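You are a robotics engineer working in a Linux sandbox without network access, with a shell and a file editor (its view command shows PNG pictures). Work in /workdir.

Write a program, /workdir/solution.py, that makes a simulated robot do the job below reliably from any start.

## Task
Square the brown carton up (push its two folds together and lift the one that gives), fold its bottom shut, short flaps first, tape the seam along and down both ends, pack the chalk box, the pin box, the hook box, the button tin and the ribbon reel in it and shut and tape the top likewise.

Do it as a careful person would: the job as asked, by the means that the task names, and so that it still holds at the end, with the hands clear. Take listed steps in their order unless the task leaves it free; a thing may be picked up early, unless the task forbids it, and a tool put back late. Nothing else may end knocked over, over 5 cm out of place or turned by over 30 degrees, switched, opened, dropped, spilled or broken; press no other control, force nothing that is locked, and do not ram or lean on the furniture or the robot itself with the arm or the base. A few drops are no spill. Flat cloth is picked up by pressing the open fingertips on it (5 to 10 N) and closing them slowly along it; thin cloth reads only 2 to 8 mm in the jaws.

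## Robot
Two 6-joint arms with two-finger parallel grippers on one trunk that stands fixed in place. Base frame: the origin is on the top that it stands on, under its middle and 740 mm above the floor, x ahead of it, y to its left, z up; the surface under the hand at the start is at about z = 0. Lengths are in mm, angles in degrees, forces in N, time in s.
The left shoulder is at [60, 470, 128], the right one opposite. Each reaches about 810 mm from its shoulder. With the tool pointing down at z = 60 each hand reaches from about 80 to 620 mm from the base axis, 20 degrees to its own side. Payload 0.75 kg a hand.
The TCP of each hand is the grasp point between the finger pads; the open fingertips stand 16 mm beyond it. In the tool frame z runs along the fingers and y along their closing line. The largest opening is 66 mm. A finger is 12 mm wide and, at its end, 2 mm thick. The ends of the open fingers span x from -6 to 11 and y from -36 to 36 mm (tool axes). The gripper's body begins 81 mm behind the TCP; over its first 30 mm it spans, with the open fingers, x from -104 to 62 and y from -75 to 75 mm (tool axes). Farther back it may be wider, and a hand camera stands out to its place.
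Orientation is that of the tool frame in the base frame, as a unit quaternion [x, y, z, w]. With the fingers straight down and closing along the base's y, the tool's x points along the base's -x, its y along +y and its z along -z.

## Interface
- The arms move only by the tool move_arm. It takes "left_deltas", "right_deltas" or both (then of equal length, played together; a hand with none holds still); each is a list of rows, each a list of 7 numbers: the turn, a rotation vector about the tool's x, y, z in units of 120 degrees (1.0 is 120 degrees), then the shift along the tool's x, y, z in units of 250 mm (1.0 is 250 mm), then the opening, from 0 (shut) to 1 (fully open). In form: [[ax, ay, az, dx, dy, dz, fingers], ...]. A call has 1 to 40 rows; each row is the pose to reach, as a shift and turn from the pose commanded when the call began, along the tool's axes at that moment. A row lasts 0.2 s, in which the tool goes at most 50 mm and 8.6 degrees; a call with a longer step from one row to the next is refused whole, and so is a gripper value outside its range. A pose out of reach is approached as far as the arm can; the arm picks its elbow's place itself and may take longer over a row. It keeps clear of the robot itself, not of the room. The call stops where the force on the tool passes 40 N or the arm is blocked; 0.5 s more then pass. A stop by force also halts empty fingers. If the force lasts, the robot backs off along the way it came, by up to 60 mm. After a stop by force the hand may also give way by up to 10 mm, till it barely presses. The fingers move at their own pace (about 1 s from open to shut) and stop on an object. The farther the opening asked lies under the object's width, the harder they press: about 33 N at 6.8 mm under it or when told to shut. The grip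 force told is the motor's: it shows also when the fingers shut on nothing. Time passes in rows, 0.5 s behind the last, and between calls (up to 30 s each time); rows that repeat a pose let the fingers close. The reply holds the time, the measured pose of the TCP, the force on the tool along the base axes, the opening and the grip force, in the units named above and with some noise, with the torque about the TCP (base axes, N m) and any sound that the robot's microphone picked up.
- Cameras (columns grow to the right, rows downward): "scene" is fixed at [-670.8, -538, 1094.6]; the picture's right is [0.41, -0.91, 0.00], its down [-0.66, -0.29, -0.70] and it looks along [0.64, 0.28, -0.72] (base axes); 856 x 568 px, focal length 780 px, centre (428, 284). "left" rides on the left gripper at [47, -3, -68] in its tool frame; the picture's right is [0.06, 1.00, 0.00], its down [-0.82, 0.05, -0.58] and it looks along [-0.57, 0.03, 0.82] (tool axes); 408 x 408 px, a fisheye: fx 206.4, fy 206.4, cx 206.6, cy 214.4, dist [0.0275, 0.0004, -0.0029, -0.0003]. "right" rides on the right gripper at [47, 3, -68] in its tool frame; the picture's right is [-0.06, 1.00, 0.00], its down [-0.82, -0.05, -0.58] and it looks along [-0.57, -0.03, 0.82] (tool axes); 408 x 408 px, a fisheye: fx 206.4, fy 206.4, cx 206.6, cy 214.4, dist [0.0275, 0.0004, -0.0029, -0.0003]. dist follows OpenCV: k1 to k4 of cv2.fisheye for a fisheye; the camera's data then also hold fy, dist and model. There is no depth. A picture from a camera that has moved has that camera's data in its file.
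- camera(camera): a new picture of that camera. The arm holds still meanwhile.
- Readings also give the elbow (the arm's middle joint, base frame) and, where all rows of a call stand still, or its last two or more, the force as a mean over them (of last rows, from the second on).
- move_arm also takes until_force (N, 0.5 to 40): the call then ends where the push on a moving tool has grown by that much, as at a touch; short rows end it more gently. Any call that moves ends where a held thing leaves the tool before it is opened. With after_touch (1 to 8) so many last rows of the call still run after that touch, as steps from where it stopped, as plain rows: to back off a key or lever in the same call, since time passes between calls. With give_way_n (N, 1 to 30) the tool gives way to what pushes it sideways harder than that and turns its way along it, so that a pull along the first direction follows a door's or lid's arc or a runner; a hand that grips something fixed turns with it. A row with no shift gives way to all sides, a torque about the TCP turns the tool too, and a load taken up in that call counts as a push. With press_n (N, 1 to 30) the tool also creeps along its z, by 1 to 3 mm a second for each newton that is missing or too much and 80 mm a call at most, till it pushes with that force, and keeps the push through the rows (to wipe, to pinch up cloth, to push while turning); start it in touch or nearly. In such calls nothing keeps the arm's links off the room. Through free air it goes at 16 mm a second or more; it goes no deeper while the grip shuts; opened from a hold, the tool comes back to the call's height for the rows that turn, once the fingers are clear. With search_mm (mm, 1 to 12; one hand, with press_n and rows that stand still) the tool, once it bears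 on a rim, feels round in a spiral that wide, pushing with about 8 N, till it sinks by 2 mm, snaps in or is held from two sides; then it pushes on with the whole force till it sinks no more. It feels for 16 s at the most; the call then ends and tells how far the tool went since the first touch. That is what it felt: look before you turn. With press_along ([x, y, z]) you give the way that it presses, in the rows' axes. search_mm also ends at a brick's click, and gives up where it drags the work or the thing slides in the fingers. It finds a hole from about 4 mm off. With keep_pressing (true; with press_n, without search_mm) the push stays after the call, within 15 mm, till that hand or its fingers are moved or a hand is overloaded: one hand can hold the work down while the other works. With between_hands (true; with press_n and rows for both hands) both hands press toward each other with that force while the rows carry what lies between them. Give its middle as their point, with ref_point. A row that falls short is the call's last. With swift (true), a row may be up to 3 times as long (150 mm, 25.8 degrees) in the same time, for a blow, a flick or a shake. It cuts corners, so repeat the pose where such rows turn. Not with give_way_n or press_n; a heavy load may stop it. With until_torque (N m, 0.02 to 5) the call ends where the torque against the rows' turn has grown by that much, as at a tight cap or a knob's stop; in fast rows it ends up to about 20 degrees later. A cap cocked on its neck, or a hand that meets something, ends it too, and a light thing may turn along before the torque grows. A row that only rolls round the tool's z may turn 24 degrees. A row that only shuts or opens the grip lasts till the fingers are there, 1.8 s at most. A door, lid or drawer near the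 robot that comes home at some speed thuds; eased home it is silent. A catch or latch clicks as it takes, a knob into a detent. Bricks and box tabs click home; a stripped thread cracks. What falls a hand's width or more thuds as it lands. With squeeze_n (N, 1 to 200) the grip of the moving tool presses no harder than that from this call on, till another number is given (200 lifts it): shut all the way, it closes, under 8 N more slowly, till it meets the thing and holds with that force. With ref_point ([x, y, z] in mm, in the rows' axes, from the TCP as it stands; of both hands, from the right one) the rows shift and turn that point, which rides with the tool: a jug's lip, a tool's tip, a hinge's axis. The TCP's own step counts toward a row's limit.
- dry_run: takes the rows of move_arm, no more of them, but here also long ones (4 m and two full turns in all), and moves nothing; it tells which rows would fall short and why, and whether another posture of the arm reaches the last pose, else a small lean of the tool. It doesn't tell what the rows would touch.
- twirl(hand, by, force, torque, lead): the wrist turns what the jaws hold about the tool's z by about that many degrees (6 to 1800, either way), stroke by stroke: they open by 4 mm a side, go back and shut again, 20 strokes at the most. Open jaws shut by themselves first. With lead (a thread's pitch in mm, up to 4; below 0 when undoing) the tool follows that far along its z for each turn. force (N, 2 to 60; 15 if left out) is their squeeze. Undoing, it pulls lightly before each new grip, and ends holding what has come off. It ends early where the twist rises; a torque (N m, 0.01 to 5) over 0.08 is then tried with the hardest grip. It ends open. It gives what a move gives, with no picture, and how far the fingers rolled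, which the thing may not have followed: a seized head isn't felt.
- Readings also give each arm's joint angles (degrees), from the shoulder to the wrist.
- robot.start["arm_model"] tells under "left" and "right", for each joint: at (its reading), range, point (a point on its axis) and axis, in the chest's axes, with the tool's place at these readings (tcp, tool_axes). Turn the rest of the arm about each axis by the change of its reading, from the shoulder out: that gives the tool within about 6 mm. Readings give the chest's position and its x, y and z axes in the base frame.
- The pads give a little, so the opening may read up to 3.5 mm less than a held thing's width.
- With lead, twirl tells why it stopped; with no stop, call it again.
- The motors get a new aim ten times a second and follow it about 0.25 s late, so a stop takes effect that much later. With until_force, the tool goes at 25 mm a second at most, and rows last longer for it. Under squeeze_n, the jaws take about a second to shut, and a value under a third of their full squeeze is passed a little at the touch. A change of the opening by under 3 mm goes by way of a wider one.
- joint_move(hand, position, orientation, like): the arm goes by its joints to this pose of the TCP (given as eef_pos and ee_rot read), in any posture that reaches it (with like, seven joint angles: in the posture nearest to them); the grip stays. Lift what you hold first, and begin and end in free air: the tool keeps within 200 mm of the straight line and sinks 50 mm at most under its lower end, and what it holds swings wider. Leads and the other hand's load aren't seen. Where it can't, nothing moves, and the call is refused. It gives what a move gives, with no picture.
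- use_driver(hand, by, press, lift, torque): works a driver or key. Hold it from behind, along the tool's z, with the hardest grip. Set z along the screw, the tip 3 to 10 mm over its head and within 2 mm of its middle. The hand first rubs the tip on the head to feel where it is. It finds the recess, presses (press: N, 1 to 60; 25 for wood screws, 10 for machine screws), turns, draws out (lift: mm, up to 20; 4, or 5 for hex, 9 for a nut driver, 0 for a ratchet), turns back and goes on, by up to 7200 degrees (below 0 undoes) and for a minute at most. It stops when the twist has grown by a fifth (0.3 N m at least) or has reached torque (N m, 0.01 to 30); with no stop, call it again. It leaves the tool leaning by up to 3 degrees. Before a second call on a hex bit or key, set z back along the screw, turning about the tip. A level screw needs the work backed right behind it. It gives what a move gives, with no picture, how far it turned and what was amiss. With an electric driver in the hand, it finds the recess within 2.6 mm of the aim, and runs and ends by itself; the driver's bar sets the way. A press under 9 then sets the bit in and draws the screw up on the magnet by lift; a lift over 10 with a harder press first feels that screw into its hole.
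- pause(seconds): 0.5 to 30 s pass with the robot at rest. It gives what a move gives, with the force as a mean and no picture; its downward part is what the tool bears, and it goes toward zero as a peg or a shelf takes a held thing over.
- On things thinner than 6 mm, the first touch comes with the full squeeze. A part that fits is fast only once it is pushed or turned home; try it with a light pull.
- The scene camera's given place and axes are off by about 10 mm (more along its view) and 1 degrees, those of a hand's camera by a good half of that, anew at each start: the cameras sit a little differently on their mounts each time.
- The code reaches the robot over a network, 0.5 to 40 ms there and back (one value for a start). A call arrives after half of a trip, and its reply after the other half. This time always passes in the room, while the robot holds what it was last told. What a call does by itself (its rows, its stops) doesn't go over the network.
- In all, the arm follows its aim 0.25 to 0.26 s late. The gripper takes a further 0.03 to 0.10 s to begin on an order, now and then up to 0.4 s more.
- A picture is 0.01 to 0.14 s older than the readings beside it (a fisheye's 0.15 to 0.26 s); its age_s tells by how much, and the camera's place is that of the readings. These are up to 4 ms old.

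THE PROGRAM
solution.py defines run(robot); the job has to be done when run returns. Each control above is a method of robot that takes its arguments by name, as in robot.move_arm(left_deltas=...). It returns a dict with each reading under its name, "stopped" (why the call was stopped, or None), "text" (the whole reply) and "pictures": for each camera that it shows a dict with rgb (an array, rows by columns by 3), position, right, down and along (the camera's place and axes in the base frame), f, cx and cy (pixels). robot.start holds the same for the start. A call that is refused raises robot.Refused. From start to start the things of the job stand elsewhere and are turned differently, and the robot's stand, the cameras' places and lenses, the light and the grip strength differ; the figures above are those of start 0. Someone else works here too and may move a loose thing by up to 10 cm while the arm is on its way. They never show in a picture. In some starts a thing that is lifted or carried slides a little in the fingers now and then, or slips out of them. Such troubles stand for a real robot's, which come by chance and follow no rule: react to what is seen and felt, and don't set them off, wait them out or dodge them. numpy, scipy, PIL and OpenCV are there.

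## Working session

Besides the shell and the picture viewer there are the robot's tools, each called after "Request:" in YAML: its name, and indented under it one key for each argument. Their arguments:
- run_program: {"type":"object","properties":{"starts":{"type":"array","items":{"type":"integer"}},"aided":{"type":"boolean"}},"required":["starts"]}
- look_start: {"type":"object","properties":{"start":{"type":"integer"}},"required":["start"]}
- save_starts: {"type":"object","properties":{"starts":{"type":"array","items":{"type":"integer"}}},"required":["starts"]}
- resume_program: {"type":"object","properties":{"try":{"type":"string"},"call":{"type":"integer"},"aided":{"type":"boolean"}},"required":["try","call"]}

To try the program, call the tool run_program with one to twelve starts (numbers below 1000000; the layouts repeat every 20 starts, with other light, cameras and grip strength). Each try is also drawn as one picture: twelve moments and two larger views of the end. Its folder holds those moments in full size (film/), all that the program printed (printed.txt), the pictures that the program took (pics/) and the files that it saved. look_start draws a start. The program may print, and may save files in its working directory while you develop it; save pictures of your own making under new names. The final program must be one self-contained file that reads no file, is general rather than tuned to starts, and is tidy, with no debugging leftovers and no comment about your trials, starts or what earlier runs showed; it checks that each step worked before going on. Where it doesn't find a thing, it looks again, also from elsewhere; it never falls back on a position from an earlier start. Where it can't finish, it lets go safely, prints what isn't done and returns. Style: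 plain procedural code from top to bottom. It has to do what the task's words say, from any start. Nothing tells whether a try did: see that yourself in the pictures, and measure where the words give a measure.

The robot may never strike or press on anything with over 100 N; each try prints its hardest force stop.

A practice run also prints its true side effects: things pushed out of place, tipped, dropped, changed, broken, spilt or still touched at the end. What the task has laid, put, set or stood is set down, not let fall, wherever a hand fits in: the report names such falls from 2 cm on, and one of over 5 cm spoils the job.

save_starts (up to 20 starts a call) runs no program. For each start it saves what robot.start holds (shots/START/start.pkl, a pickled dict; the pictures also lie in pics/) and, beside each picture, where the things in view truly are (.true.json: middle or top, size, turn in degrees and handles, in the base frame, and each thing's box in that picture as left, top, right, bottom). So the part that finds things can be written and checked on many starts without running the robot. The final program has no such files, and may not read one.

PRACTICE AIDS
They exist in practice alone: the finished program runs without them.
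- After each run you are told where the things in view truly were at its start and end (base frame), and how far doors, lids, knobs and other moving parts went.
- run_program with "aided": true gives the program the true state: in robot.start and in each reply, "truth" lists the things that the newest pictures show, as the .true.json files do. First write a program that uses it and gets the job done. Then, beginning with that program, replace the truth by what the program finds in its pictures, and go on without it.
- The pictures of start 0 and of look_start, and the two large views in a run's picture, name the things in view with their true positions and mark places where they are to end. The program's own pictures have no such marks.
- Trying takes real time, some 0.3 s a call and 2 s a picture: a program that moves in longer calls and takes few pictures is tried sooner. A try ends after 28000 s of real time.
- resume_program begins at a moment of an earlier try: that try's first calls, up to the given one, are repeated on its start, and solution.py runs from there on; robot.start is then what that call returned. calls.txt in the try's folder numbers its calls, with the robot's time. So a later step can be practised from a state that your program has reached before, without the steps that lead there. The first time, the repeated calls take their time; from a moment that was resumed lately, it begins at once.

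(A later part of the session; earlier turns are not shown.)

```bash
cd /workdir && cat src/p3.py
```

```text
# ---------------------------------------------------------------- sliding things about

WORK = placed(200, -20, 15)  # where both hands reach the carton and the tape gun passes the camera pole
STATIONS = [(x, y) for x in range(130, 251, 15) for y in range(180, 331, 15)]  # for the board, left of the carton


def drag(ways, force):
    """Presses the fingertips of one or both hands on a thing and slides it along their ways. It takes two hands to turn it."""
    swing(**{hand: shifted(way[0], Z * 70) for hand, way in ways.items()})
    move(**{hand: shifted(way[0], Z * 20) for hand, way in ways.items()})
    settle(*ways)
    for hand in ways:
        touch(hand, -Z, 45)
    give = {hand: Z * (rig.aim[hand].p[2] - way[0].p[2]) for hand, way in ways.items()}
    push = dict.fromkeys(ways, 0.)
    paths = {hand: ways[hand][:1] * 3 + path + path[-1:] * 2 for hand, path in in_steps(ways, 30, 6).items()}
    for step in range(1, min(map(len, paths.values())) * (max(offset[2] for offset in give.values()) < 14)):
        for hand, path in paths.items():
            push[hand] += np.clip(force - force_on(hand)[2], -10, 10) * 0.8
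            give[hand] += 0.7 * level(path[step - 1].p - pose_of(hand).p) * (step > 2)
        if not move(**{hand: shifted(path[step], give[hand] - Z * push[hand] * softness(hand, path[step].p))
                       for hand, path in paths.items()}, mm=11, deg=3, may_stop=True):
            break
    move(**{hand: [Pose(pose_of(hand).p + Z * rise, rig.aim[hand].R) for rise in (5, 70)] for hand in ways})


def fingers_on(hand, pose, spot, side):
    """Fingertips on a spot of a thing with the camera towards one of its sides; they slant where that helps the arm."""
    point, side = local(pose, *spot), pose.R @ side
    inward = level(SHOULDER[hand] - point)
    slant = np.interp(np.linalg.norm(inward), [170, 300, 500, 600], [22, 0, 0, -18]) * (side @ unit(inward))
    return tips_at(point, slanted(side, slant, side))


def slide(hand, spot, side, way, opening, force):
    """Drags a thing by one spot through a list of its poses."""
    rig.opening[hand] = opening
    drag({hand: [fingers_on(hand, pose, spot, side) for pose in way]}, force)


def towards_shoulder(hand, pose, spot):
    return pose.R.T @ unit(level(SHOULDER[hand] - local(pose, *spot)))


def gap_to(name, item, points):
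    """Level distance of points from an item's outline."""
    size = ITEMS[name]
    offset = ((points - item.p) @ item.R)[..., :2]
    if size.round:
        return np.linalg.norm(offset, axis=-1) - size.width / 2
    beyond = np.abs(offset) - [size.length / 2, size.width / 2]
    return np.linalg.norm(np.maximum(beyond, 0), axis=-1) + np.minimum(beyond.max(axis=-1), 0)


def free_spot(board, items, way):
    """A place on the board with room for two fingertips, from which a pull does not turn it; and the camera's side."""
    side = Y * np.sign(board.R[:, 1] @ (Y - X))
    travel = board.R.T @ (way[-1].p - board.p)

    def worth(spot):
        tips = spot + np.outer([-32, 32], X)
        room = [(BOARD[:2] - np.abs(tips[:, :2])).min() + 10, 24]
        room += [gap_to(name, item, board.p + tips @ board.R.T).min() for name, item in items.items()]
        return min(room) - 0.001 * abs(np.cross(spot, travel)[2]) - 0.01 * np.linalg.norm(spot[:2])

    def arm_room(spot):
        poses = [shifted(fingers_on(LEFT, pose, spot, side), Z * 70) for pose in way]
        return min(0, *[min(2 * joint_room(LEFT, pose) - 6, base_room(LEFT, pose)) for pose in poses])

    spots = sorted((np.array([x, y, BOARD[2]]) for x in range(-100, 101, 10) for y in range(-70, 71, 5)), key=worth)
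    return max(spots[-100:], key=lambda spot: worth(spot) + arm_room(spot)), side


def carried(items, board, place):
    """Where the items come to lie when the board is moved."""
    R = place.R @ board.R.T
    return {name: Pose(place.p + R @ (item.p - board.p), R @ item.R) if item.p[2] > 0 else item for name, item in items.items()}


def outline(pose, first, last, half_width):
    corners = [local(pose, x, y * half_width) for x, y in ((first, -1), (last, -1), (last, 1), (first, 1), (first, -1))]
    return np.vstack([np.linspace(*side, 12) for side in zip(corners, corners[1:])])


def board_room(board, items, taken):
    """The board's least clearance from the points taken, the pole, the left arm's base and the back of the table."""
    beyond = np.abs((np.vstack([taken, [[48, 0, 0], [34, 34, 0], [0, 48, 0]]]) - board.p) @ board.R)[:, :2] - BOARD[:2]
    edge = outline(board, -BOARD[0], BOARD[0], BOARD[1])
    room = [beyond.max(axis=1).min(), (np.interp(edge[:, 1], [190, 260], [375, 320]) - edge[:, 0]).min()]
    return min(room + [gap_to(name, item, SHOULDER[LEFT]) - 95 for name, item in items.items()])


def slide_board(board, items, worth, enough, stations):
    """Slides the board to where it is worth most, till it is worth enough; returns it and the items as they then lie."""
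    for attempt in range(5):
        places = [placed(x, y, yaw_of(board)) for x, y in stations]
        if worth(board, items) > enough:
            return board, items
        goal = max(places, key=lambda place: worth(place, carried(items, board, place)) - 0.02 * apart(place, board)[0])
        if worth(board, items) > worth(goal, carried(items, board, goal)) - 4 - 3 * attempt:
            return board, items
        way = [board, goal]
        if apart(board, goal)[0] > 150:
            low = min(way, key=lambda pose: pose.p[1])
            way.insert(1, placed(min(low.p[0], 215), max(low.p[1], 110), yaw_of(board)))
        slide(LEFT, *free_spot(board, items, way), way, 62, 16)
        board, items = see_goods(goal, items)
    raise Trouble('the board does not slide to its place')


def clear_board(board, items):
    """Makes room for squaring the carton up."""
    taken = np.vstack([outline(SQUARING, -140, 260, 122), outline(WORK, -HALF_LENGTH, HALF_LENGTH, HALF_WIDTH + 30)])
    under_hand = outline(SQUARING, -285, -235, 42)

    def worth(place, goods):
        return min(25, board_room(place, goods, taken), *[gap_to(name, item, under_hand).min() for name, item in goods.items()])

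    return slide_board(board, items, worth, 8, STATIONS)[0]


def return_board(home, board):
    slide_board(*see_goods(board, []), lambda place, items: -apart(place, home)[0], -15, [home.p[:2]])


# ---------------------------------------------------------------- squaring up

SQUARING = placed(183, -45, -121)  # the wall that lies on the table, with the flat carton between pole and leaflet


def turning_grip(way):
    """The right hand's way on the flat carton: as far from the left fold as the arm's base, the pole and the leaflet allow."""
    def poses(x, y):
        return [tips_at(local(pose, x, y, 13), SQUARING.R @ slanted(X, 3, X)) for pose in way]

    def worth(spot):
        room = [min(base_room(RIGHT, pose) - 15, pose.p[0] - 70, 215 - pose.p[0]) for pose in poses(*spot)]
        return spot[0] + 10 * min(0, *room)

    return poses(*max(((x, y) for x in range(60, 221, 20) for y in range(-80, 81, 20) if x > 130 or abs(y) > 50), key=worth))


def bring_sleeve(sleeve):
    """Slides the flat carton, whose x runs from its left fold to its right one, to where it is squared up."""
    for attempt in range(5):
        distance, angle = apart(sleeve, SQUARING)
        if distance < 9 + 2 * attempt and angle < 4 + attempt:
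            return sleeve
        if sleeve.p[1] < -230:
            way = [sleeve, placed(70 + 0.4 * sleeve.p[0], -205, yaw_of(sleeve))]
            spot = [-35, 0, 12]
            slide(RIGHT, spot, towards_shoulder(RIGHT, sleeve, spot), way, FULL_OPENING, 10)
        else:
            way = [sleeve, SQUARING]
            if sleeve.p[1] < -140:
                way.insert(1, placed(148, -130, (yaw_of(sleeve) + 3 * yaw_of(SQUARING)) / 4))
            rig.opening.update(left=0, right=0)
            drag({LEFT: [tips_at(local(pose, -90, 5, 9), SQUARING.R @ slanted(X, 33, -X)) for pose in way],
                  RIGHT: turning_grip(way)}, 10)
            nudge(LEFT, Z * 80 + Y * 130)
        sleeve, _ = see_sleeve(way[-1], [2])
    raise Trouble('the flat carton does not slide to its place')


def squeeze_folds(u, start, force):
    """The right hand pushes the carton against the left one, keeping its height and line, till it bears with a force."""
    backstop = pose_of(LEFT).p
    for _ in range(24):
        off = start.p - pose_of(RIGHT).p
        push = force_on(RIGHT) @ u
        if push > force or off @ u > 65:
            return push > force
        given, backstop = level(backstop - pose_of(LEFT).p), pose_of(LEFT).p
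        move(left=shifted(rig.aim[LEFT], given * 2 + u * 1.5 * (push > 5)),
             right=shifted(rig.aim[RIGHT], -u * (3 if push > 5 else 6) + (off - u * (off @ u)) * 0.8), mm=5)
    return False


def lift_fold(force):
    """Lifts the right fold round the left one, keeping up the squeeze, till it gives; else lays it down again."""
    span, way_back = np.linalg.norm(tips_of(RIGHT) - tips_of(LEFT)), []
    for _ in range(16):
        line = tips_of(RIGHT) - tips_of(LEFT)
        if np.linalg.norm(line) < span - 7:
            return True
        along = unit(line)
        way_back.insert(0, Pose(pose_of(RIGHT).p - along * 6, rig.aim[RIGHT].R))
        nudge(RIGHT, unit(Z - along * along[2]) * 12 - along * np.clip(force - force_on(RIGHT) @ along, -4, 4) * 0.7, mm=7)
    move(right=way_back, mm=15)
    return False


def open_sleeve(sleeve, angle, height):
    """Pushes the two folds together and lifts the right one till the walls stand about square. Returns the right hinge.

    A flat carton gives most readily where the right fingertip meets it at the height of the crease."""
    u, v = sleeve.R[:, 0], sleeve.R[:, 1]
    flat = angle < 8
    left = tips_at(local(sleeve, -126, -12), slanted(u, 42, -v))
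    right = tips_at(local(sleeve, 132 + 151 * cos(angle), -12, 0 if flat else 151 * sin(angle) - 3), slanted(-u, 4, u))
    rig.opening.update(left=0, right=0)
    swing(left=shifted(left, Z * 100), right=shifted(right, Z * 100))
    move(left=shifted(left, Z * 25), right=shifted(right, Z * 25))
    settle(LEFT, RIGHT)
    touch(LEFT, -Z, 45)
    left = Pose(left.p + Z * (pose_of(LEFT).p[2] - 4 - left.p[2]), left.R)
    if flat:
        touch(RIGHT, -Z, 45)
        right = Pose(right.p + Z * (pose_of(RIGHT).p[2] + height - right.p[2]), right.R)
    move(left=left, right=right, hold=1)
    settle(RIGHT)
    squeezed = squeeze_folds(u, right, 23 if flat else 5)
    fold = Pose(pose_of(RIGHT).p - level(pose_of(LEFT).p), right.R)
    if not squeezed or flat and not lift_fold(26):
        move(**{hand: [Pose(pose_of(hand).p + u * away + Z * rise, rig.aim[hand].R) for rise in (3, 100)]
                for hand, away in ((LEFT, -6), (RIGHT, 6))}, mm=20)
        return None
    backstop, reached = level(pose_of(LEFT).p), np.degrees(np.arcsin(min(1, tips_of(RIGHT)[2] / 150)))
    left = Pose(backstop + Z * left.p[2] + u * 6, left.R)
    for now in [step for step in (20, 30, 45, 60, 75) if step > reached + 5] + [84]:
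        arc = 150 * (u * (cos(now) - cos(angle)) + Z * (sin(now) - sin(angle)))
        move(left=left, right=shifted(fold, backstop + arc - u * 6), mm=8, hold=1)
    return level(pose_of(LEFT).p) + u * 238


def overbend(hinge, u):
    """Leans the walls over as far as they go, so that they spring back to square. Returns where the right hinge ends."""
    R = slanted(u, 26, u)

    def at(angle, sink):
        return tips_at(hinge + 153 * (u * cos(angle) + Z * sin(angle)) + u * 6 - Z * (6 + sink), R)

    move(right=[at(90, 0), at(97, 8)], deg=4, mm=8, hold=1)
    out = shifted(rig.aim[LEFT], Z * 40 - u * 30)
    move(left=[out, shifted(out, Z * 130 - u * 80)], mm=20)
    move(right=[at(105, 10), at(115, 10)], mm=8)
    for _ in range(3):
        if tips_of(RIGHT)[2] > 119:
            move(right=[at(angle, 10) for angle in (125, 135, 150) if at(angle, 10).p[2] < rig.aim[RIGHT].p[2]], mm=5, until_force=15)
    hinge = level(pose_of(RIGHT).p + R[:, 2] * 16) + u * 102
    wait(25)
    move(right=[at(angle, min(8, (angle - 110) / 2)) for angle in (130, 120, 110, 100, 88, 76)], mm=10)
    nudge(RIGHT, Z * 80 + u * 20)
    return hinge


def square_up():
    """Returns the pose of the wall that the opened carton lies on."""
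    sleeve, angle = see_sleeve(placed(150, -270, -100), [2], sure=False)
    for height in (7.5, 5, 9, 7, 3):
        if angle < 8:
            sleeve = bring_sleeve(sleeve)
        u = sleeve.R[:, 0]
        hinge = open_sleeve(sleeve, angle, height)
        if hinge is not None:
            sleeve = Pose(overbend(hinge, u) - u * 112, sleeve.R)
        sleeve, angle = see_sleeve(sleeve, [2, 25, 55] if hinge is None else [90, 55, 25, 2])
        if abs(angle - 92) < 12:
            return sleeve
    raise Trouble('the carton does not stay square')


def push_past_pole(sleeve):
    """Pushes the opened carton along till the right hand can get at its bottom flaps."""
    u = sleeve.R[:, 0]
    travel = (sleeve.p[1] + 160) / -u[1]
    start = tips_at(local(sleeve, -134, 0, 35), slanted(u, 43, -u))
    rig.opening[LEFT] = FULL_OPENING
    swing(left=shifted(start, Z * 60 - u * 20))
    move(left=start)
    settle(LEFT)
    nudge(LEFT, u * (travel + 18), mm=12, hold=1)
    nudge(LEFT, Z * 110 + Y * 230 + X * 60)
    return see_sleeve(shifted(sleeve, u * travel), [85])


def stand_on_top(sleeve, angle):
    """Takes the lying carton by its upper bottom flap and stands it at the work place, bottom up."""
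    centre = local(sleeve, 151 * cos(angle), 0, 151 * sin(angle) - 73)
    hold = np.array([20., -100., 77.])
    grip = pointing([-sin(35) * cos(12), cos(35) * cos(12), -sin(12)], X)
    grasp = Pose(centre + sleeve.R @ hold, sleeve.R @ grip)
    before = shifted(grasp, grasp.R[:, 2] * -70)
    rig.opening[RIGHT] = FULL_OPENING
    swing(right=shifted(before, Z * 50 - Y * 40))
    move(right=before)
    settle(RIGHT)
    move(right=grasp, hold=1)
    set_jaws(RIGHT, 0, squeeze_n=200)
    swivel = wrapped(yaw_of(WORK) + 180 - yaw_of(sleeve))
    path = []
    for tipped, moved, turned in ((20, 0, 0), (45, 0.1, 0), (70, 0.4, 0), (90, 0.8, 0.2), (90, 1, 0.6), (90, 1, 1)):
        R = turn(Z, swivel * turned) @ sleeve.R @ turn(X, -tipped)
        point = sleeve.p + (WORK.p - sleeve.p) * moved + Z * (120 * sin(tipped) + 79 * cos(tipped) + 20)
        path.append(Pose(point + R @ hold, R @ turn(X, min(12, tipped / 5)) @ grip))
    move(right=path, mm=20, deg=6)
    settle(RIGHT)
    nudge(RIGHT, -Z * 20, mm=6, hold=1)
    set_jaws(RIGHT, 40)
    nudge(RIGHT, Z * 70)


# ---------------------------------------------------------------- flaps

def on_both_sides(at, steps):
    """Poses for both hands; side is 1 for the left hand and -1 for the right one."""
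    return {hand: [at(side, *np.atleast_1d(step)) for step in steps] for hand, side in ((LEFT, 1), (RIGHT, -1))}


def swing_both(at, step):
    swing(**{hand: way[0] for hand, way in on_both_sides(at, [step]).items()})
< truncated lines 312-348 >
...on_both_sides(at, SHORT_FLAP_ARC[:1]))
    settle(LEFT, RIGHT)
    follow(**on_both_sides(at, SHORT_FLAP_ARC[1:]))
    wait(seconds)
    move(**on_both_sides(at, [(34, -25, 10), (44, 0, 14), (44, 40, 14), (30, 115, 0)]), mm=12)


def bring_to_work(box, middle, flaps):
    """Both hands pinch the spread long flaps and slide the carton to the work place. The left hand keeps its hold."""
    def at(side, place, angles, back=0):
        out, angle = place.R[:, 1] * side, -angles[0 if side > 0 else 1]
        R = slanted(-out, 20, place.R[:, 0])
        return Pose(local(place, 0, 77 * side, middle + LONG_CREASE) + (Z * cos(angle) + out * sin(angle)) * 54 - R[:, 2] * back, R)

    def both(*where):
        return {LEFT: [at(1, *where)], RIGHT: [at(-1, *where)]}

    rig.opening.update(left=56, right=56)
    swing(at(1, box, flaps, 75), at(-1, box, flaps, 75))
    move(**both(box, flaps, 48))
    settle(LEFT, RIGHT)
    move(**both(box, flaps), mm=15)
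    move(**both(box, (-20, -20)), mm=8, hold=1)
    settle(LEFT, RIGHT)
    rig.opening.update(left=0, right=0)
    play({hand: [rig.aim[hand]] for hand in SHOULDER}, hold=5, squeeze_n=200)
    follow(**{hand: way * 3 for hand, way in both(WORK, (-20, -20)).items()}, deg=3)
    let_go_of_flap(RIGHT)
    nudge(LEFT, -Z * 6)


def let_go_of_flap(hand):
    set_jaws(hand, 40)
    nudge(hand, rig.aim[hand].R[:, 2] * -70)


# a fingertip on its way round a long flap: distance from the seam, height over the crease, slant of the hand
LONG_FLAP_ARC = [(168, -5, 15), (148, 2, 18), (135, 22, 22), (112, 42, 27), (88, 54, 30), (64, 54, 33), (44, 42, 35),
                 (35, 24, 35), (33, 10, 35), (33, -2, 35)]


def fold_long_flaps(middle):
    """One after the other. The right hand stays astride the edge, a finger on its flap and one backing the wall."""
    def at(side, across, height, slant):
        a, out = WORK.R[:, 0], WORK.R[:, 1] * side
        tip = local(WORK, 0, across * side, middle + LONG_CREASE + height)
        if side > 0:
            return tips_at(tip, slanted(-out, slant, out))
        R = turn(Z, -15) @ slanted(-out, slant + 10, -a)
        return tips_at(tip - R[:, 1] * 34, R)

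    for hand, side in ((RIGHT, -1), (LEFT, 1)):
        if hand == LEFT:
            let_go_of_flap(LEFT)
        rig.opening[hand] = FULL_OPENING
        swing(**{hand: at(side, 175, 110, 15)})
        move(**{hand: at(side, *LONG_FLAP_ARC[0])})
        settle(hand)
        move(**{hand: [at(side, *step) for step in LONG_FLAP_ARC]}, mm=8, deg=3, hold=1)
        press_down(hand, 14 if hand == RIGHT else 6)
    wait(5)
    move(left=[at(1, *step) for step in LONG_FLAP_ARC[-2:-6:-1] + [(88, 80, 34)]], mm=15)


def hold_long_flaps(box, middle):
    """The left hand takes over both flaps, one finger on each, at the near end."""
    a, b = box.R[:, 0], box.R[:, 1]
    back, across = b * sin(25) - a * cos(25), a * sin(25) + b * cos(25)

    def at(angle, rise=0):
        tip = (local(box, -68, 75, middle + LONG_CREASE + rise) - across * 26
               + 52 * (Z * cos(angle) - b * sin(angle)) + 8 * (b * cos(angle) + Z * sin(angle)))
        return tips_at(tip, slanted(-back, 30, back))

    rig.opening[LEFT] = 50
    swing(left=at(10, 45))
    move(left=at(25, 20))
    settle(LEFT)
    move(left=[at(45), at(70), at(90), at(90, -20)], mm=8, hold=1)
    away = shifted(rig.aim[RIGHT], Z * 50 - b * 50)
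    move(right=[away, shifted(away, Z * 60 - b * 80)])


# ---------------------------------------------------------------- the tape gun

def in_reach(hand, poses):
    return 'fall short' not in rig.robot.dry_run(**{hand + '_deltas': rows_for(hand, poses)})['text']


def take_gun():
    """Returns where the gun lay."""
    gun = see_gun(placed(50, -680, 0), sure=False)
    for _ in range(3):
        grasp = gun_grasp(gun)
        swing(right=shifted(grasp, Z * 130))
        if in_reach(RIGHT, [shifted(grasp, Y * 8)]):
            break
        goal = shifted(gun, -Y * 20)
        spot = HUB + Z * 54
        slide(RIGHT, spot, towards_shoulder(RIGHT, gun, spot), [gun, goal], 50, 14)
        gun = see_gun(goal)
    rig.opening[RIGHT] = 58
    move(right=shifted(grasp, Z * 40))
    settle(RIGHT)
    move(right=grasp, hold=1)
    settle(RIGHT)
    set_jaws(RIGHT, 0, squeeze_n=200)
    nudge(RIGHT, Z * 150, mm=15)
    return gun


def put_gun(gun):
    grasp = gun_grasp(gun)
    swing(right=shifted(grasp, Z * 190))
    move(right=shifted(grasp, Z * 70), hold=1)
    settle(RIGHT)
    move(right=grasp, mm=8, hold=1)
    settle(RIGHT)
    set_jaws(RIGHT, 54)
    nudge(RIGHT, Z * 120)


# the roller's aim: along the seam, over the lid, and how far the gun leans towards its way. The aim lies
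# inside the carton; the arm's give turns that into the pressure that makes the tape stick.
UP_FAR_END = [(134, -52, 12), (105, -52, 6), (85, -52, 5), (88, -25, 5), (92, 0, 5), (96, 14, 5), (85, 12, 8), (70, -4, 10)]
FAR_HALF = [(45, -12, 10), (0, -12, 10)]
NEAR_HALF = [(-40, -15, 20), (-80, -15, 36), (-100, -12, 50), (-112, -6, 57), (-128, 0, 58), (-144, 2, 58), (-140, -20, 58)]


def tape_seam(box, middle):
    """Up the far end, along the seam and down the near end. Tells whether the tape was heard to come off on each."""
    a, b = box.R[:, 0], box.R[:, 1]
    lid, grip = shifted(box, Z * (middle + LID)), see_grip()
    trim = np.zeros(3)

    def at(along, height, lean):
        aim = Pose(local(lid, along, 0, height) + lid.R @ trim, turn(b, -lean) @ np.column_stack([-Z, a, -b]))
        return chained(aim, inverse(Pose(local(grip, *ROLLER), grip.R)))

    def roll(steps):
        rig.heard.clear()
        move(right=[at(*step) for step in steps], mm=6, deg=2.5, hold=1)
        return rig.heard.count('rip')

    def roller():
        return (local(chained(pose_of(RIGHT), see_grip()), *ROLLER) - lid.p) @ lid.R

    nudge(RIGHT, Z * 120)
    swing(right=shifted(at(60, 150, 30), -Y * 230))
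    press_down(LEFT, 16)
    move(right=[at(150, 40, 28), at(156, -10, 22), at(148, -40, 16)], hold=2)
    grip = see_grip()
    trim += np.clip([148, 0, -40] - roller(), -20, 20) * [0, 0.6, 0.6]
    far_end = roll(UP_FAR_END[:5])
    trim[2] = 0
    seam = roll(UP_FAR_END[5:] + FAR_HALF)
    back = b * cos(30) + a * sin(30)
    side_hold = tips_at(local(lid, -20, 58, 3), slanted(-back, 48, back))
    lifted = Pose(pose_of(LEFT).p + Z * 35, rig.aim[LEFT].R)
    rig.opening[LEFT] = 30
    move(left=[lifted, shifted(lifted, b * 90), shifted(side_hold, Z * 40), shifted(side_hold, Z * 15)])
    settle(LEFT)
    move(left=shifted(side_hold, -Z * 22), mm=8, hold=1)
    trim[1] -= np.clip(roller()[1] + 3, -15, 15) * 0.8
    seam += roll(NEAR_HALF)
    trim += np.clip([-140, -5, -22] - roller(), -15, 15) * [0, 0.8, 0.8]
    near_end = roll([(-124, -18, 58), (-110, -11, 58), (-98, -4, 58), (-88, 0, 58)])
    height = 0
    for _ in range(5):
        to_go = roller()[2] + 52
        if to_go < 5:
            break
        height -= min(to_go, 16)
        near_end += roll([(-88, height, 58)])
    for lean in range(54, 28, -4):
        near_end += roll([(-88, height + 3, lean)])
        if 'snap' in rig.heard:
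            break
    nudge(RIGHT, -a * 55 - b * 15, mm=10)
    nudge(RIGHT, Z * 90 - b * 70, mm=15)
    lifted = shifted(rig.aim[LEFT], Z * 50)
    move(left=[lifted, shifted(lifted, Z * 50 + X * 80 + Y * 40)])
    nudge(RIGHT, X * 100 - Y * 130 + Z * 20)
    print('rips', far_end, seam, near_end)
    return far_end > 0 and seam > 4 and near_end > 0


def shut_and_tape(middle, spread):
    box, _ = see_carton(WORK, middle, (spread, spread, 0, 0))
    fold_short_flaps(box, middle, 12)
    box, flaps = see_carton(box, middle, (spread, spread, 92, 92))
    bring_to_work(box, middle, flaps)
    fold_long_flaps(middle)
    box, _ = see_carton(WORK, middle, (50, 88, 92, 92), [LEFT])
    hold_long_flaps(box, middle)
    box, _ = see_carton(box, middle, (88, 88, 92, 92), [RIGHT])
    gun = take_gun()
    tape_seam(box, middle)
    put_gun(gun)
    return see_carton(WORK, middle, (88, 88, 92, 92))[0]


# ---------------------------------------------------------------- turning over and carrying

def turn_over(box):
    """Pinches the long walls between one left and two right fingertips and rolls the carton about that line."""
    def both(angle, height, share, gap):
        place = between(box, shifted(WORK, -12 * X), share)
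        a, b = place.R[:, 0], place.R[:, 1]
        centre = local(place, 0, -22 * sin(angle), height)
        pivot = pointing(-b - Z * tan(35) - a * tan(25), -Z) @ turn(Z, 240)
        up, pitch = turn(b, -angle) @ (Z * cos(15) - a * sin(15)), 32 * cos(angle)
        roller = pointing(b * cos(pitch) - up * sin(pitch), up)
        return tips_at(centre + b * (82 + gap), pivot), tips_at(centre - b * (82 + gap), roller)

    def go(*stages, **options):
        left, right = zip(*[both(*stage) for stage in stages])
        move(left=list(left), right=list(right), **options)

    rig.opening.update(left=0, right=FULL_OPENING)
    swing(*[shifted(pose, Z * 60) for pose in both(0, 130, 0, 22)])
    go((0, 100, 0, 25), (0, 100, 0, 15))
    settle(LEFT, RIGHT)
    go((0, 100, 0, -8), mm=5, hold=1)
    go(*[(angle, height, share, -8) for angle, height, share in (
        (0, 135, 0), (15, 165, 0.2), (45, 180, 0.4), (90, 190, 0.6), (135, 190, 0.8), (165, 135, 1), (180, 98, 1))], mm=15, deg=6)
    go((180, 68, 1, -8), mm=6, hold=1)
    go((180, 72, 1, 20), mm=8)
    go((180, 190, 1, 30))


def clear_carton(box):
    """Slides the packed carton between both hands to the right, off the board's place."""
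    def both(place, gap, height=55):
        b = place.R[:, 1]
        return (tips_at(local(place, 0, HALF_WIDTH + 5 + gap, height), slanted(-b, np.interp(place.p[1], [-140, -35], [62, 25]), b)),
                tips_at(local(place, 0, -HALF_WIDTH - 7 - gap, height), slanted(b, 15, -b)))

    def go(*stages, **options):
        left, right = zip(*[both(*stage) for stage in stages])
        move(left=list(left), right=list(right), **options)

    way = [placed(180, -25, 15), placed(177, -35, -15), placed(155, -140, -15), placed(165, -255, -5)]
    rig.opening.update(left=FULL_OPENING, right=FULL_OPENING)
    swing(*both(box, 15, 130))
    go((box, 15))
    settle(LEFT, RIGHT)
    go((box, -4), mm=5)
    go(*[(place, -4) for place in way], mm=12, deg=3, hold=1)
    go((way[-1], 6, 60), (way[-1], 6, 160), mm=15)
    return way[-1]


# ---------------------------------------------------------------- packing

def grasp_room(name, grasp, items, box):
    """The least clearance of a grasp: from the arm's limits and base, the other items and the carton's flaps."""
    half = ITEMS[name].width / 2 + 18
    fingers = grasp.p + np.array([[x, y, 0] for x in (-10, 10) for y in (-half, half)]) @ grasp.R.T
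    offset = np.abs((grasp.p + HAND_CORNERS @ grasp.R.T - box.p) @ box.R)
    room = [2 * joint_room(LEFT, shifted(grasp, Z * rise)) for rise in (0, 45)]
    room.append(base_room(LEFT, grasp) + 12)
    room.append((offset - [HALF_LENGTH, 135, 165]).max(axis=1).min())
    room += [gap_to(other, item, fingers).min() + 8 for other, item in items.items() if other != name]
    return min(room)


def item_grasp(item, bracket_side, lean):
    out = turn(Z, bracket_side)[:, 0]
    return Pose(item.p + Z * 24 - out * 8 * sin(lean), slanted(out, lean, -out))


def best_grasp(name, items, box):
    """Returns the clearance, the compass direction of the hand's bracket and the lean."""
    item = items[name]
    sides = range(0, 360, 20) if ITEMS[name].round else (yaw_of(item), yaw_of(item) + 180)
    return max((min(grasp_room(name, item_grasp(item, side, lean), items, box), 22 - abs(lean - 22) / 10), side, lean)
               for side in sides for lean in (16, 22, 28))


def pick(name, item, side, lean):
    size = ITEMS[name]
    rig.opening[LEFT] = min(FULL_OPENING, size.width + 18)
    grasp = item_grasp(item, side, lean)
    swing(left=Pose(np.array([245., 185., 200.]), grasp.R))
    move(left=shifted(grasp, Z * 45), hold=1)
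    settle(LEFT)
    seen = fit_item([look(LEFT)], name, item, 20).pose
    if not size.round:
        side += wrapped(yaw_of(seen) - yaw_of(item), 180)
    grasp = item_grasp(seen, side, lean)
    move(left=shifted(grasp, Z * 30), hold=1)
    settle(LEFT)
    touch(LEFT, -Z, 50)
    rig.aim[LEFT] = Pose(pose_of(LEFT).p, grasp.R)
    nudge(LEFT, Z * 3)
    height = pose_of(LEFT).p[2] - item.p[2]
    set_jaws(LEFT, 0, squeeze_n=20)
    nudge(LEFT, Z * 45, mm=15)
    return height


def place(name, box, floor, hang, lean):
    """Boxes are stacked right of the middle and round things left of it, clear of where the short flaps swing."""
    size = ITEMS[name]
    across = 33 if size.round else -31
    side = yaw_of(box) + (90 - 25 if size.round else -90)
    out = turn(Z, side)[:, 0]
    goal = Pose(local(box, 0, across, floor + hang) - out * 8 * sin(lean), slanted(out, lean, -out))
    above = Pose(local(box, 0, across * 0.6, 205), slanted(out, 5, -out))
    move(left=Pose(np.array([245., 185., 205.]), rig.aim[LEFT].R))
    swing(left=above)
    move(left=Pose(local(box, 0, across * 0.7, 130), slanted(out, 10, -out)), hold=1)
    settle(LEFT)
    move(left=shifted(goal, Z * 22), mm=12, hold=1)
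    settle(LEFT)
    touch(LEFT, -Z, 40)
    rig.aim[LEFT] = Pose(pose_of(LEFT).p, goal.R)
    nudge(LEFT, Z)
    set_jaws(LEFT, min(FULL_OPENING, size.width + 14))
    move(left=[shifted(rig.aim[LEFT], Z * 50 - out * 8), above], mm=20)


def pack(box, board):
    floors = {True: 6., False: 6.}
    taken = outline(box, -HALF_LENGTH, HALF_LENGTH, HALF_WIDTH + 10)
    for count, (name, size) in enumerate(ITEMS.items()):
        def worth(place, items):
            room = min(25, board_room(place, items, taken))
            return room if room < 3 else min(room + 10, best_grasp(name, items, box)[0])

        board, items = slide_board(*see_goods(board, list(ITEMS)[count:]), worth, 8, STATIONS)
        items[name] = see_item(name, items[name], board)
        _, side, lean = best_grasp(name, items, box)
        hang = pick(name, items[name], side, lean)
        place(name, box, floors[size.round], hang, lean)
        floors[size.round] += size.height
    return board


# ---------------------------------------------------------------- the job

def run(robot):
    connect(robot)
    calibrate()
    home, items = see_goods(placed(240, 100, 0), ITEMS, sure=False)
    board = clear_board(home, items)
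    stand_on_top(*push_past_pole(square_up()))
    spread_long_flaps(see_carton(WORK, BOTTOM_UP, (0, 0, 0, 0))[0], BOTTOM_UP, 85)
    box = shut_and_tape(BOTTOM_UP, -30)
    turn_over(box)
    box, _ = see_carton(WORK, UPRIGHT, (-8, -8, -8, -8))
    spread_long_flaps(box, UPRIGHT, 110)
    box, _ = see_carton(box, UPRIGHT, (-45, -45, -8, -8))
    swing(right=Pose(np.array([230., -400., 280.]), DOWN))
    board = pack(box, board)
    box = shut_and_tape(UPRIGHT, -45)
    clear_carton(box)
    return_board(home, board)
```

```bash
cd /workdir && sed -n 308,352p src/p3.py; cat dev/w.py; cat dev/t.py | head -80; cat dev/mk.sh dev/l.sh dev/gun.py
```

```text
def swing_both(at, step):
    swing(**{hand: way[0] for hand, way in on_both_sides(at, [step]).items()})


def spread_long_flaps(box, middle, last):
    """Bends them outwards, which makes room for the hands. Each open hand straddles a flap."""
    def at(side, angle, rise=0):
        out = box.R[:, 1] * side
        tip = (local(box, 0, 73 * side, middle + LONG_CREASE + rise)
               + 45 * (Z * cos(angle) + out * sin(angle)) + 3 * (Z * sin(angle) - out * cos(angle)))
        return tips_at(tip + 33 * (out * cos(10) - Z * sin(10)), slanted(-out, 10, box.R[:, 0]))

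    rig.opening.update(left=FULL_OPENING, right=FULL_OPENING)
    swing_both(at, (-25, 70))
    move(**on_both_sides(at, [(-25, 50)]))
    settle(LEFT, RIGHT)
    move(**on_both_sides(at, [(-25, 5)]), mm=15)
    settle(LEFT, RIGHT)
    move(**on_both_sides(at, np.linspace(-10, last, 8)), mm=7, hold=1)
    wait(2)
    move(**on_both_sides(at, [last - 25, last - 50, (last - 65, 20), (last - 65, 80)]), mm=15)


# fingertips on their way round a short flap: inwards from the crease, height over it, slant of the hand. At first the
# finger's back overhangs the flap's edge like a wedge, which presses the carton on the table.
SHORT_FLAP_ARC = [(-45, 54, -20), (-22, 50, -20), (0, 40, -20), (16, 30, -12), (32, 17, 2), (42, 2, 16), (43, -14, 16),
                  (34, -30, 10), (22, -40, 4)]


def fold_short_flaps(box, middle, seconds):
    """Both at once, and far down into the carton, so that they spring back level."""
    def at(side, inwards, height, slant):
        out, own = box.R[:, 0] * side, box.R[:, 1] * side
        return tips_at(local(box, (110 - inwards) * side, 0, middle + SHORT_CREASE + height),
                       pointing(-Z - out * tan(slant) - own * tan(19), own))

    rig.opening.update(left=0, right=0)
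    swing_both(at, (-40, 115, -20))
    move(**on_both_sides(at, SHORT_FLAP_ARC[:1]))
    settle(LEFT, RIGHT)
    follow(**on_both_sides(at, SHORT_FLAP_ARC[1:]))
    wait(seconds)
    move(**on_both_sides(at, [(34, -25, 10), (44, 0, 14), (44, 40, 14), (30, 115, 0)]), mm=12)

# ================================================================ DEV WRAPPER
import pickle, traceback
DEV = SimpleNamespace(label=[], calls=[], pics=[], truth={}, seen={}, n=0, log=open('log.txt', 'w'), scene=1, fits=[], fix=2)
_STD=('time_s','left_eef','left_ee_','left_con','left_ft','left_wid','left_grip','left_joint','left_elb','right_eef','right_ee_','right_con','right_ft','right_wid','right_grip','right_joint','right_elb','chest','left_mean','right_mean','stops so far','stopped in','left joints','right joints')
MP={'brown carton':('centre',(0,0,-77)),'brown carton back wall':('centre',(0,0,77)),'brown carton left wall':('centre',(-112,0,0)),'brown carton right wall':('centre',(112,0,0))}
for _e,_s in (('top',1),('bottom',-1)):
    for _n,_p in (('front',(0,45.5,-77)),('back',(0,45.5,77)),('left',(-112,41.5,0)),('right',(112,41.5,0))): MP[f'brown carton {_n} {_e} flap']=('pivot',(_p[0],_p[1]*_s,_p[2]))
def _I(v): return ','.join(str(int(round(x))) for x in v)
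def cpose(T):
    A=[];B=[]
    for n,(k,p) in MP.items():
        if n in T and k in T[n]: A.append(p); B.append(T[n][k])
    A=np.array(A,float);B=np.array(B,float); R=Rotation.align_vectors(B-B.mean(0),A-A.mean(0))[0].as_matrix()
    return B.mean(0)-R@A.mean(0),R
def cstate(T):
    s=' '.join(f"{n[13]}{n.split()[-2][0].upper() if 'flap' in n else 'W'}={t['now']:.0f}" for n,t in sorted(T.items()) if 'now' in t and n[13:] not in('back wall','right wall') and abs(t['now'])>3 or n=='brown carton left wall')
    w=T.get('brown carton left wall',{}).get('now',0)
    try:
        if abs(w-90)<12:
            c,R=cpose(T); s=f"c {_I(c)} yaw {wrapped(heading(R[:,0]),180):.0f} v {_I(R[:,1]*100)} "+s
        elif 'brown carton inside' in T:
            t=T['brown carton inside']; s=f"in {_I(t['top'])} yaw {t['yaw']} "+s
    except Exception: pass
    return s
def say(*a):
    s=' '.join(str(x) for x in a); print(s); DEV.log.write('>> '+s+'\n')
class Spy:
    def __init__(s, robot): s.r=robot; s.start=robot.start; s.Refused=robot.Refused
    def __getattr__(s, name):
        fn=getattr(s.r,name)
        def w(**k):
            r=fn(**k); DEV.n+=1; T={t['name']:t for t in r.get('truth',[])}; lab='/'.join(DEV.label)
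            if name=='dry_run': DEV.log.write(f"{DEV.n} {lab} dry {r['text'][:200]}\n"); return r
            DEV.truth=T
            if name=='camera':
                DEV.seen.update(T); DEV.pics.append(dict(n=DEV.n,label=lab,cam=k['camera'],pic=r['pictures'][k['camera']],truth=T,read={a:b for a,b in rig.reading.items() if a not in('pictures','truth','text')}))
                DEV.log.write(f"{DEV.n} {lab} cam {k['camera']} {cstate(T)}\n")
                return r
            e=' // '.join(l for l in r['text'].split('\n') if not l.startswith(_STD))
            hs=''
            for h in (LEFT,RIGHT):
                if h+'_deltas' in k or name=='pause':
                    p=bent(h,Pose(np.array(r[h+'_eef_pos']),Rotation.from_quat(r[h+'_ee_rot']).as_matrix()),rig.error[h][:6]).p; hs+=f" {h[0]} {_I(p)} e {_I(p-rig.aim[h].p)} F {_I(r[h+'_contact_force'])} w{r[h+'_width']:.0f} |"
            if 'slide_board' in lab and 'trimmings board' in T: hs+=f" B {_I(T['trimmings board']['centre'][:2])} {T['trimmings board']['yaw']:.0f}"
            DEV.log.write(f"{DEV.n} {DEV.label[-1] if DEV.label else ''} t{r['time_s']:.0f}{hs} {cstate(T)} {'STOP '+r['stopped'][:60] if r['stopped'] else ''} {e[:160]}\n"); DEV.log.flush()
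            if (r['stopped'] and 'until_force' not in k) or 'reach' in e or 'leant' in e or 'thud' in e: print(f'  !{DEV.n}',lab,r['stopped'],e[:150])
            DEV.calls.append(dict(n=DEV.n,label=lab,aim={h:tuple(v) for h,v in rig.aim.items()},opening=dict(rig.opening),read={a:b for a,b in r.items() if a!='pictures'}))
            return r
        return w
def scene(tag=''):
    """a scene picture, which also makes the truth list full"""
    if DEV.scene: DEV.label.append('scene'+tag); rig.robot.camera(camera='scene'); DEV.label.pop()
def tsleeve(T):
    N=lambda n:T.get('brown carton '+n)
    w=N('left wall')['now'] if N('left wall') else 180-N('back wall')['now'] if N('back wall') else N('right wall')['now']
    if N('inside'): t=N('inside'); P=placed(*t['top'][:2],t['yaw']); return shifted(P,P.R[:,1]*40),w
    t=N('back wall'); P=placed(*t['centre'][:2],heading(t['axis'])+90)
    if P.R[1,0]>0: P=placed(*P.p[:2],yaw_of(P)+180)
    return shifted(P,-P.R[:,0]*150*cos(w)),w
def tcarton(T):
    c,R=cpose(T); P=alike(placed(c[0],c[1],heading(R[:,0])),WORK); end='bottom' if c[2]>90 else 'top'
    ang={}
    for n in('front','back','left','right'):
        t=T.get(f'brown carton {n} {end} flap'); loc=P.R.T@R@np.array(MP[f'brown carton {n} top flap'][1])*[1,1,0]
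        key=('left' if loc[1]>0 else 'right') if n in('front','back') else ('far' if loc[0]>0 else 'near')
        ang[key]=t['now'] if t else np.nan
    return P,np.array([ang[k] for k in('left','right','far','near')])
def tthing(T,name):
    if name=='board': t=T['trimmings board']; return placed(*t['centre'][:2],t['yaw'])
    if name=='tape gun': t=T['red tape gun']; return placed(*t['handles'][0][:2],t['yaw'])
    t=T[name]; return shifted(placed(*t['centre'][:2],t['yaw']),Z*round(t['foot_top_z'][0]/12)*12)
def gun_now(T,b):
    t=T['red tape gun']; H=np.array(t['handles'][0]); e=unit(np.array(t['centre'])-H); y=unit(np.cross(-b,e)); k=np.arctan2(17,94)
    Xg=e*np.cos(k)-y*np.sin(k); Yg=e*np.sin(k)+y*np.cos(k); return H+236*Xg-34*Yg,Xg
#ENDHELP
def seen_now(n):
    T=dict(DEV.truth)
    for e in DEV.pics[-n:]: T.update(e['truth'])
    return T
def note(*a): DEV.log.write('>> '+' '.join(str(x) for x in a)+'\n')
def _err(P,Q,rnd=False): return np.r_[(P.p-Q.p)[:2],0 if rnd else wrapped(yaw_of(P)-yaw_of(Q),180)]
_see=see
def see(name,take,fit,near,sure=True):
    n0=len(DEV.pics); DEV.fits.append(dict(name=name,n0=n0,near=tuple(near),sure=sure,label='/'.join(DEV.label)))
    try: f,views=_see(name,take,fit,near,sure)
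    except Trouble:
        if not DEV.fix or not rig.robot.start.get('truth'): raise
        say('  NOT SEEN',name); f,views=Fit(Pose(near.p+X*999,near.R),np.zeros(5),0),take(near,0)
    DEV.fits[-1].update(n1=len(DEV.pics),nv=len(views),fit=(tuple(f.pose),f.values,f.match))
    try:
        T=seen_now(len(views)); tv=[]
        if name!='carton': P=tthing(T,name)
        elif 'see_sleeve' in DEV.label: P,w=tsleeve(T); tv=[w]
        else: P,ang=tcarton(T); tv=np.r_[T.get('brown carton left wall',{'now':90})['now']-90,ang]
        e=_err(f.pose,P,name in ITEMS and ITEMS[name].round); bad=np.linalg.norm(e[:2])>(18 if name=='tape gun' else 11) or abs(e[2])>5
        (say if bad else note)(f"  {DEV.n} see {name} err {_I(e)} m{f.match:.2f} pics {len(DEV.pics)-n0} val {_I(f.values)} true {' '.join(f'{x:.0f}' for x in tv)}"+' BAD'*int(bad))
        if bad and DEV.fix: f=Fit(P if name=='tape gun' or 'see_sleeve' in DEV.label else alike(P,near),np.nan_to_num(tv),1)
    except Exception as x: note('  no truth',name,f'm{f.match:.2f}',repr(x))
    return f,views
_fit_item=fit_item
def fit_item(views,name,near,reach):
    f=_fit_item(views,name,near,reach)
    try:
        P=tthing(seen_now(len(views)),name); e=_err(f.pose,P,ITEMS[name].round); bad=(np.linalg.norm(e[:2])>9 or abs(e[2])>6)
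        (say if bad and f.match>0.5 else note)(f"  {DEV.n} item {name} err {_I(e)} m{f.match:.2f}"+' BAD'*int(bad))
    except Exception: pass
    return f
_fit_grip=fit_grip
def fit_grip(view,tool):
    f=_fit_grip(view,tool)
    try:
        G=chained(tool,f.pose); t=seen_now(1)['red tape gun']
        note(f'  {DEV.n} grip m{f.match:.2f} val',_I(f.values),'roller',_I(local(f.pose,*ROLLER)),'err',_I(local(G,94,17,29)-t['centre']),'roller err',_I(local(G,*ROLLER)-gun_now(seen_now(1),-G.R[:,2])[0]))
    except Exception as x: note('no grip truth',repr(x))
    return f
_calibrate=calibrate
def calibrate():
    _calibrate(); note('cal',*[np.round(e,1).tolist() for e in rig.error.values()]); save_rig()
def save_rig(): pickle.dump(({h:tuple(m) for h,m in rig.mount.items()},rig.error),open('rig.pkl','wb'))
def resume(run,n):
    """state of the program after call n of an earlier run"""
    m,rig.error=pickle.load(open(f'/workdir/runs/{run}/rig.pkl','rb')); rig.mount={h:Pose(*v) for h,v in m.items()}; save_rig()
    c=[c for c in pickle.load(open(f'/workdir/runs/{run}/calls.pkl','rb')) if c['n']<=n][-1]
    rig.aim={h:Pose(*v) for h,v in c['aim'].items()}; rig.opening=c['opening']; DEV.n=n
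def look_ends(box,middle):
    DEV.label.append('ends')
    try:
        for P in (Pose(local(box,185,95,middle+90),slanted(-Y,10,unit(Y+0.5*X))),):
            look_from(left=P); nudge(LEFT,Z*40+Y*80-X*60)
    except Trouble as x: say('ends',x)
    DEV.label.pop()
_shut_and_tape=shut_and_tape
def shut_and_tape(middle,*a):
    box=_shut_and_tape(middle,*a)
    if DEV.scene: look_ends(box,middle)
    return box
def _wrap(name,loud):
    fn=globals()[name]
    def w(*a,**k):
        DEV.label.append(name+(':'+a[0].split()[0] if a and isinstance(a[0],str) and a[0] in ITEMS else '')); n0=DEV.n
        try: r=fn(*a,**k)
        finally: lab=DEV.label.pop()
        if loud>1: scene(lab)
        if loud: note(f"{n0+1}-{DEV.n} {lab} t{rig.reading['time_s']:.0f}",cstate(DEV.truth))
        return r
    globals()[name]=w
for _n in 'calibrate drag slide see_goods see_sleeve see_carton see_gun see_grip see_item squeeze_folds lift_fold bring_sleeve slide_board take_gun put_gun pick'.split():
    if _n in globals(): _wrap(_n,0)
for _n in 'open_sleeve overbend push_past_pole stand_on_top fold_short_flaps spread_long_flaps bring_to_work fold_long_flaps hold_long_flaps tape_seam turn_over clear_carton place'.split():
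    if _n in globals(): _wrap(_n,2)
_run=run
def run(robot):
    try:
        if 'trial' in globals():
            spy=Spy(robot); spy.start=dict(robot.start); spy.start['pictures']={**{h:dict(right=X,down=Y,along=Z,position=Z) for h in SHOULDER},**robot.start.get('pictures',{})}
            connect(spy); DEV.truth={t['name']:t for t in robot.start.get('truth',[])}; trial()
        else: _run(Spy(robot))
    except BaseException: say(traceback.format_exc()[-400:])
    finally:
        pickle.dump(DEV.pics,open('pics.pkl','wb')); pickle.dump(DEV.fits,open('fits.pkl','wb')); pickle.dump(DEV.calls,open('calls.pkl','wb')); DEV.log.close()
def trial():
    resume('062_start38',246)
    gun=Pose(*[f['fit'][0] for f in pickle.load(open('/workdir/runs/062_start38/fits.pkl','rb')) if f['name']=='tape gun'][0])
    box=placed(207,-30,15); middle=BOTTOM_UP
    a,b=box.R[:,0],box.R[:,1]
    grip=see_grip()
    def at(along,height,lean,side=-6):
        roller = Pose(local(box, along, side, middle + LID + height), turn(b, -lean) @ np.column_stack([-Z, a, -b]))
        return chained(roller, inverse(Pose(local(grip, *ROLLER), grip.R)))
    def step(*s): move(right=[at(*x) for x in s],mm=6,deg=2.5,hold=1)
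    step(*NEAR_HALF); step((-124, -18, 58), (-110, -11, 58), (-98, -4, 58), (-88, 0, 58)); step((-88,-16,58)); step((-88,-28,58))
    for lean in (54,50,46): step((-88,-25,lean))
    nudge(RIGHT, -a * 55 - b * 15, mm=10)
    nudge(RIGHT, Z * 90 - b * 70, mm=15)
    lifted = shifted(rig.aim[LEFT], Z * 50)
    move(left=[lifted, shifted(lifted, Z * 50 + X * 80 + Y * 40)])
    nudge(RIGHT, X * 100 - Y * 130 + Z * 20); scene()
    put_gun(gun)
    box=see_carton(WORK, middle, (88, 88, 92, 92))[0]
    home=placed(265,57,178); board=placed(133,267,174)
    turn_over(box)
    box, _ = see_carton(WORK, UPRIGHT, (-8, -8, -8, -8))
    spread_long_flaps(box, UPRIGHT, 110)
    box, _ = see_carton(box, UPRIGHT, (-45, -45, -8, -8))
    swing(right=Pose(np.array([230., -400., 280.]), DOWN))
    board = pack(box, board)
    box = shut_and_tape(UPRIGHT, -45)
    clear_carton(box)
    return_board(home, board)
#!/bin/bash
# usage: dev/mk.sh [trial file]
cd /workdir; cat src/p1.py src/p2.py src/p3.py dev/w.py $1 > solution.py; python3 -m py_compile solution.py && echo built
#!/bin/bash
# l.sh run first last [width]
awk -v a=$2 -v b=$3 '($1>=a && $1<=b) || ($1==">>" && p){print} {if($1!=">>")p=($1>=a&&$1<=b)}' runs/$1/log.txt | sed 's/STOP stopped in row.*hand): the force on the tool/STOP/; s/ yaw / y/; s/\.0 / /g' | grep -v ' cam ' | cut -c1-${4:-170}
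import sys; sys.path.insert(0,'/workdir/dev')
from v import *
run=sys.argv[1]; load(run); C=pickle.load(open(f'/workdir/runs/{run}/calls.pkl','rb'))
for c in C:
    if not int(sys.argv[2])<=c['n']<=int(sys.argv[3]): continue
    T={t['name']:t for t in c['read'].get('truth',[])}
    if 'red tape gun' not in T: continue
    P,_=tcarton(T); m=cpose(T)[0][2]; a,b=P.R[:,0],P.R[:,1]; p,Xg=gun_now(T,b); rig.reading=c['read']
    q=P.R.T@(p-P.p)-Z*(m+LID); ty=pose_of(RIGHT).R[:,1]
    print(c['n'],'roller',I(q),'lean',I([np.degrees(np.arcsin(Xg@a)),np.degrees(np.arcsin(Xg@b))]),'hand lean',I([np.degrees(np.arcsin(-ty[2]))]),'w',c['read']['right_width'],'F',I(P.R.T@force_on(RIGHT)),[l for l in c['read']['text'].split('\n') if 'heard' in l])
```

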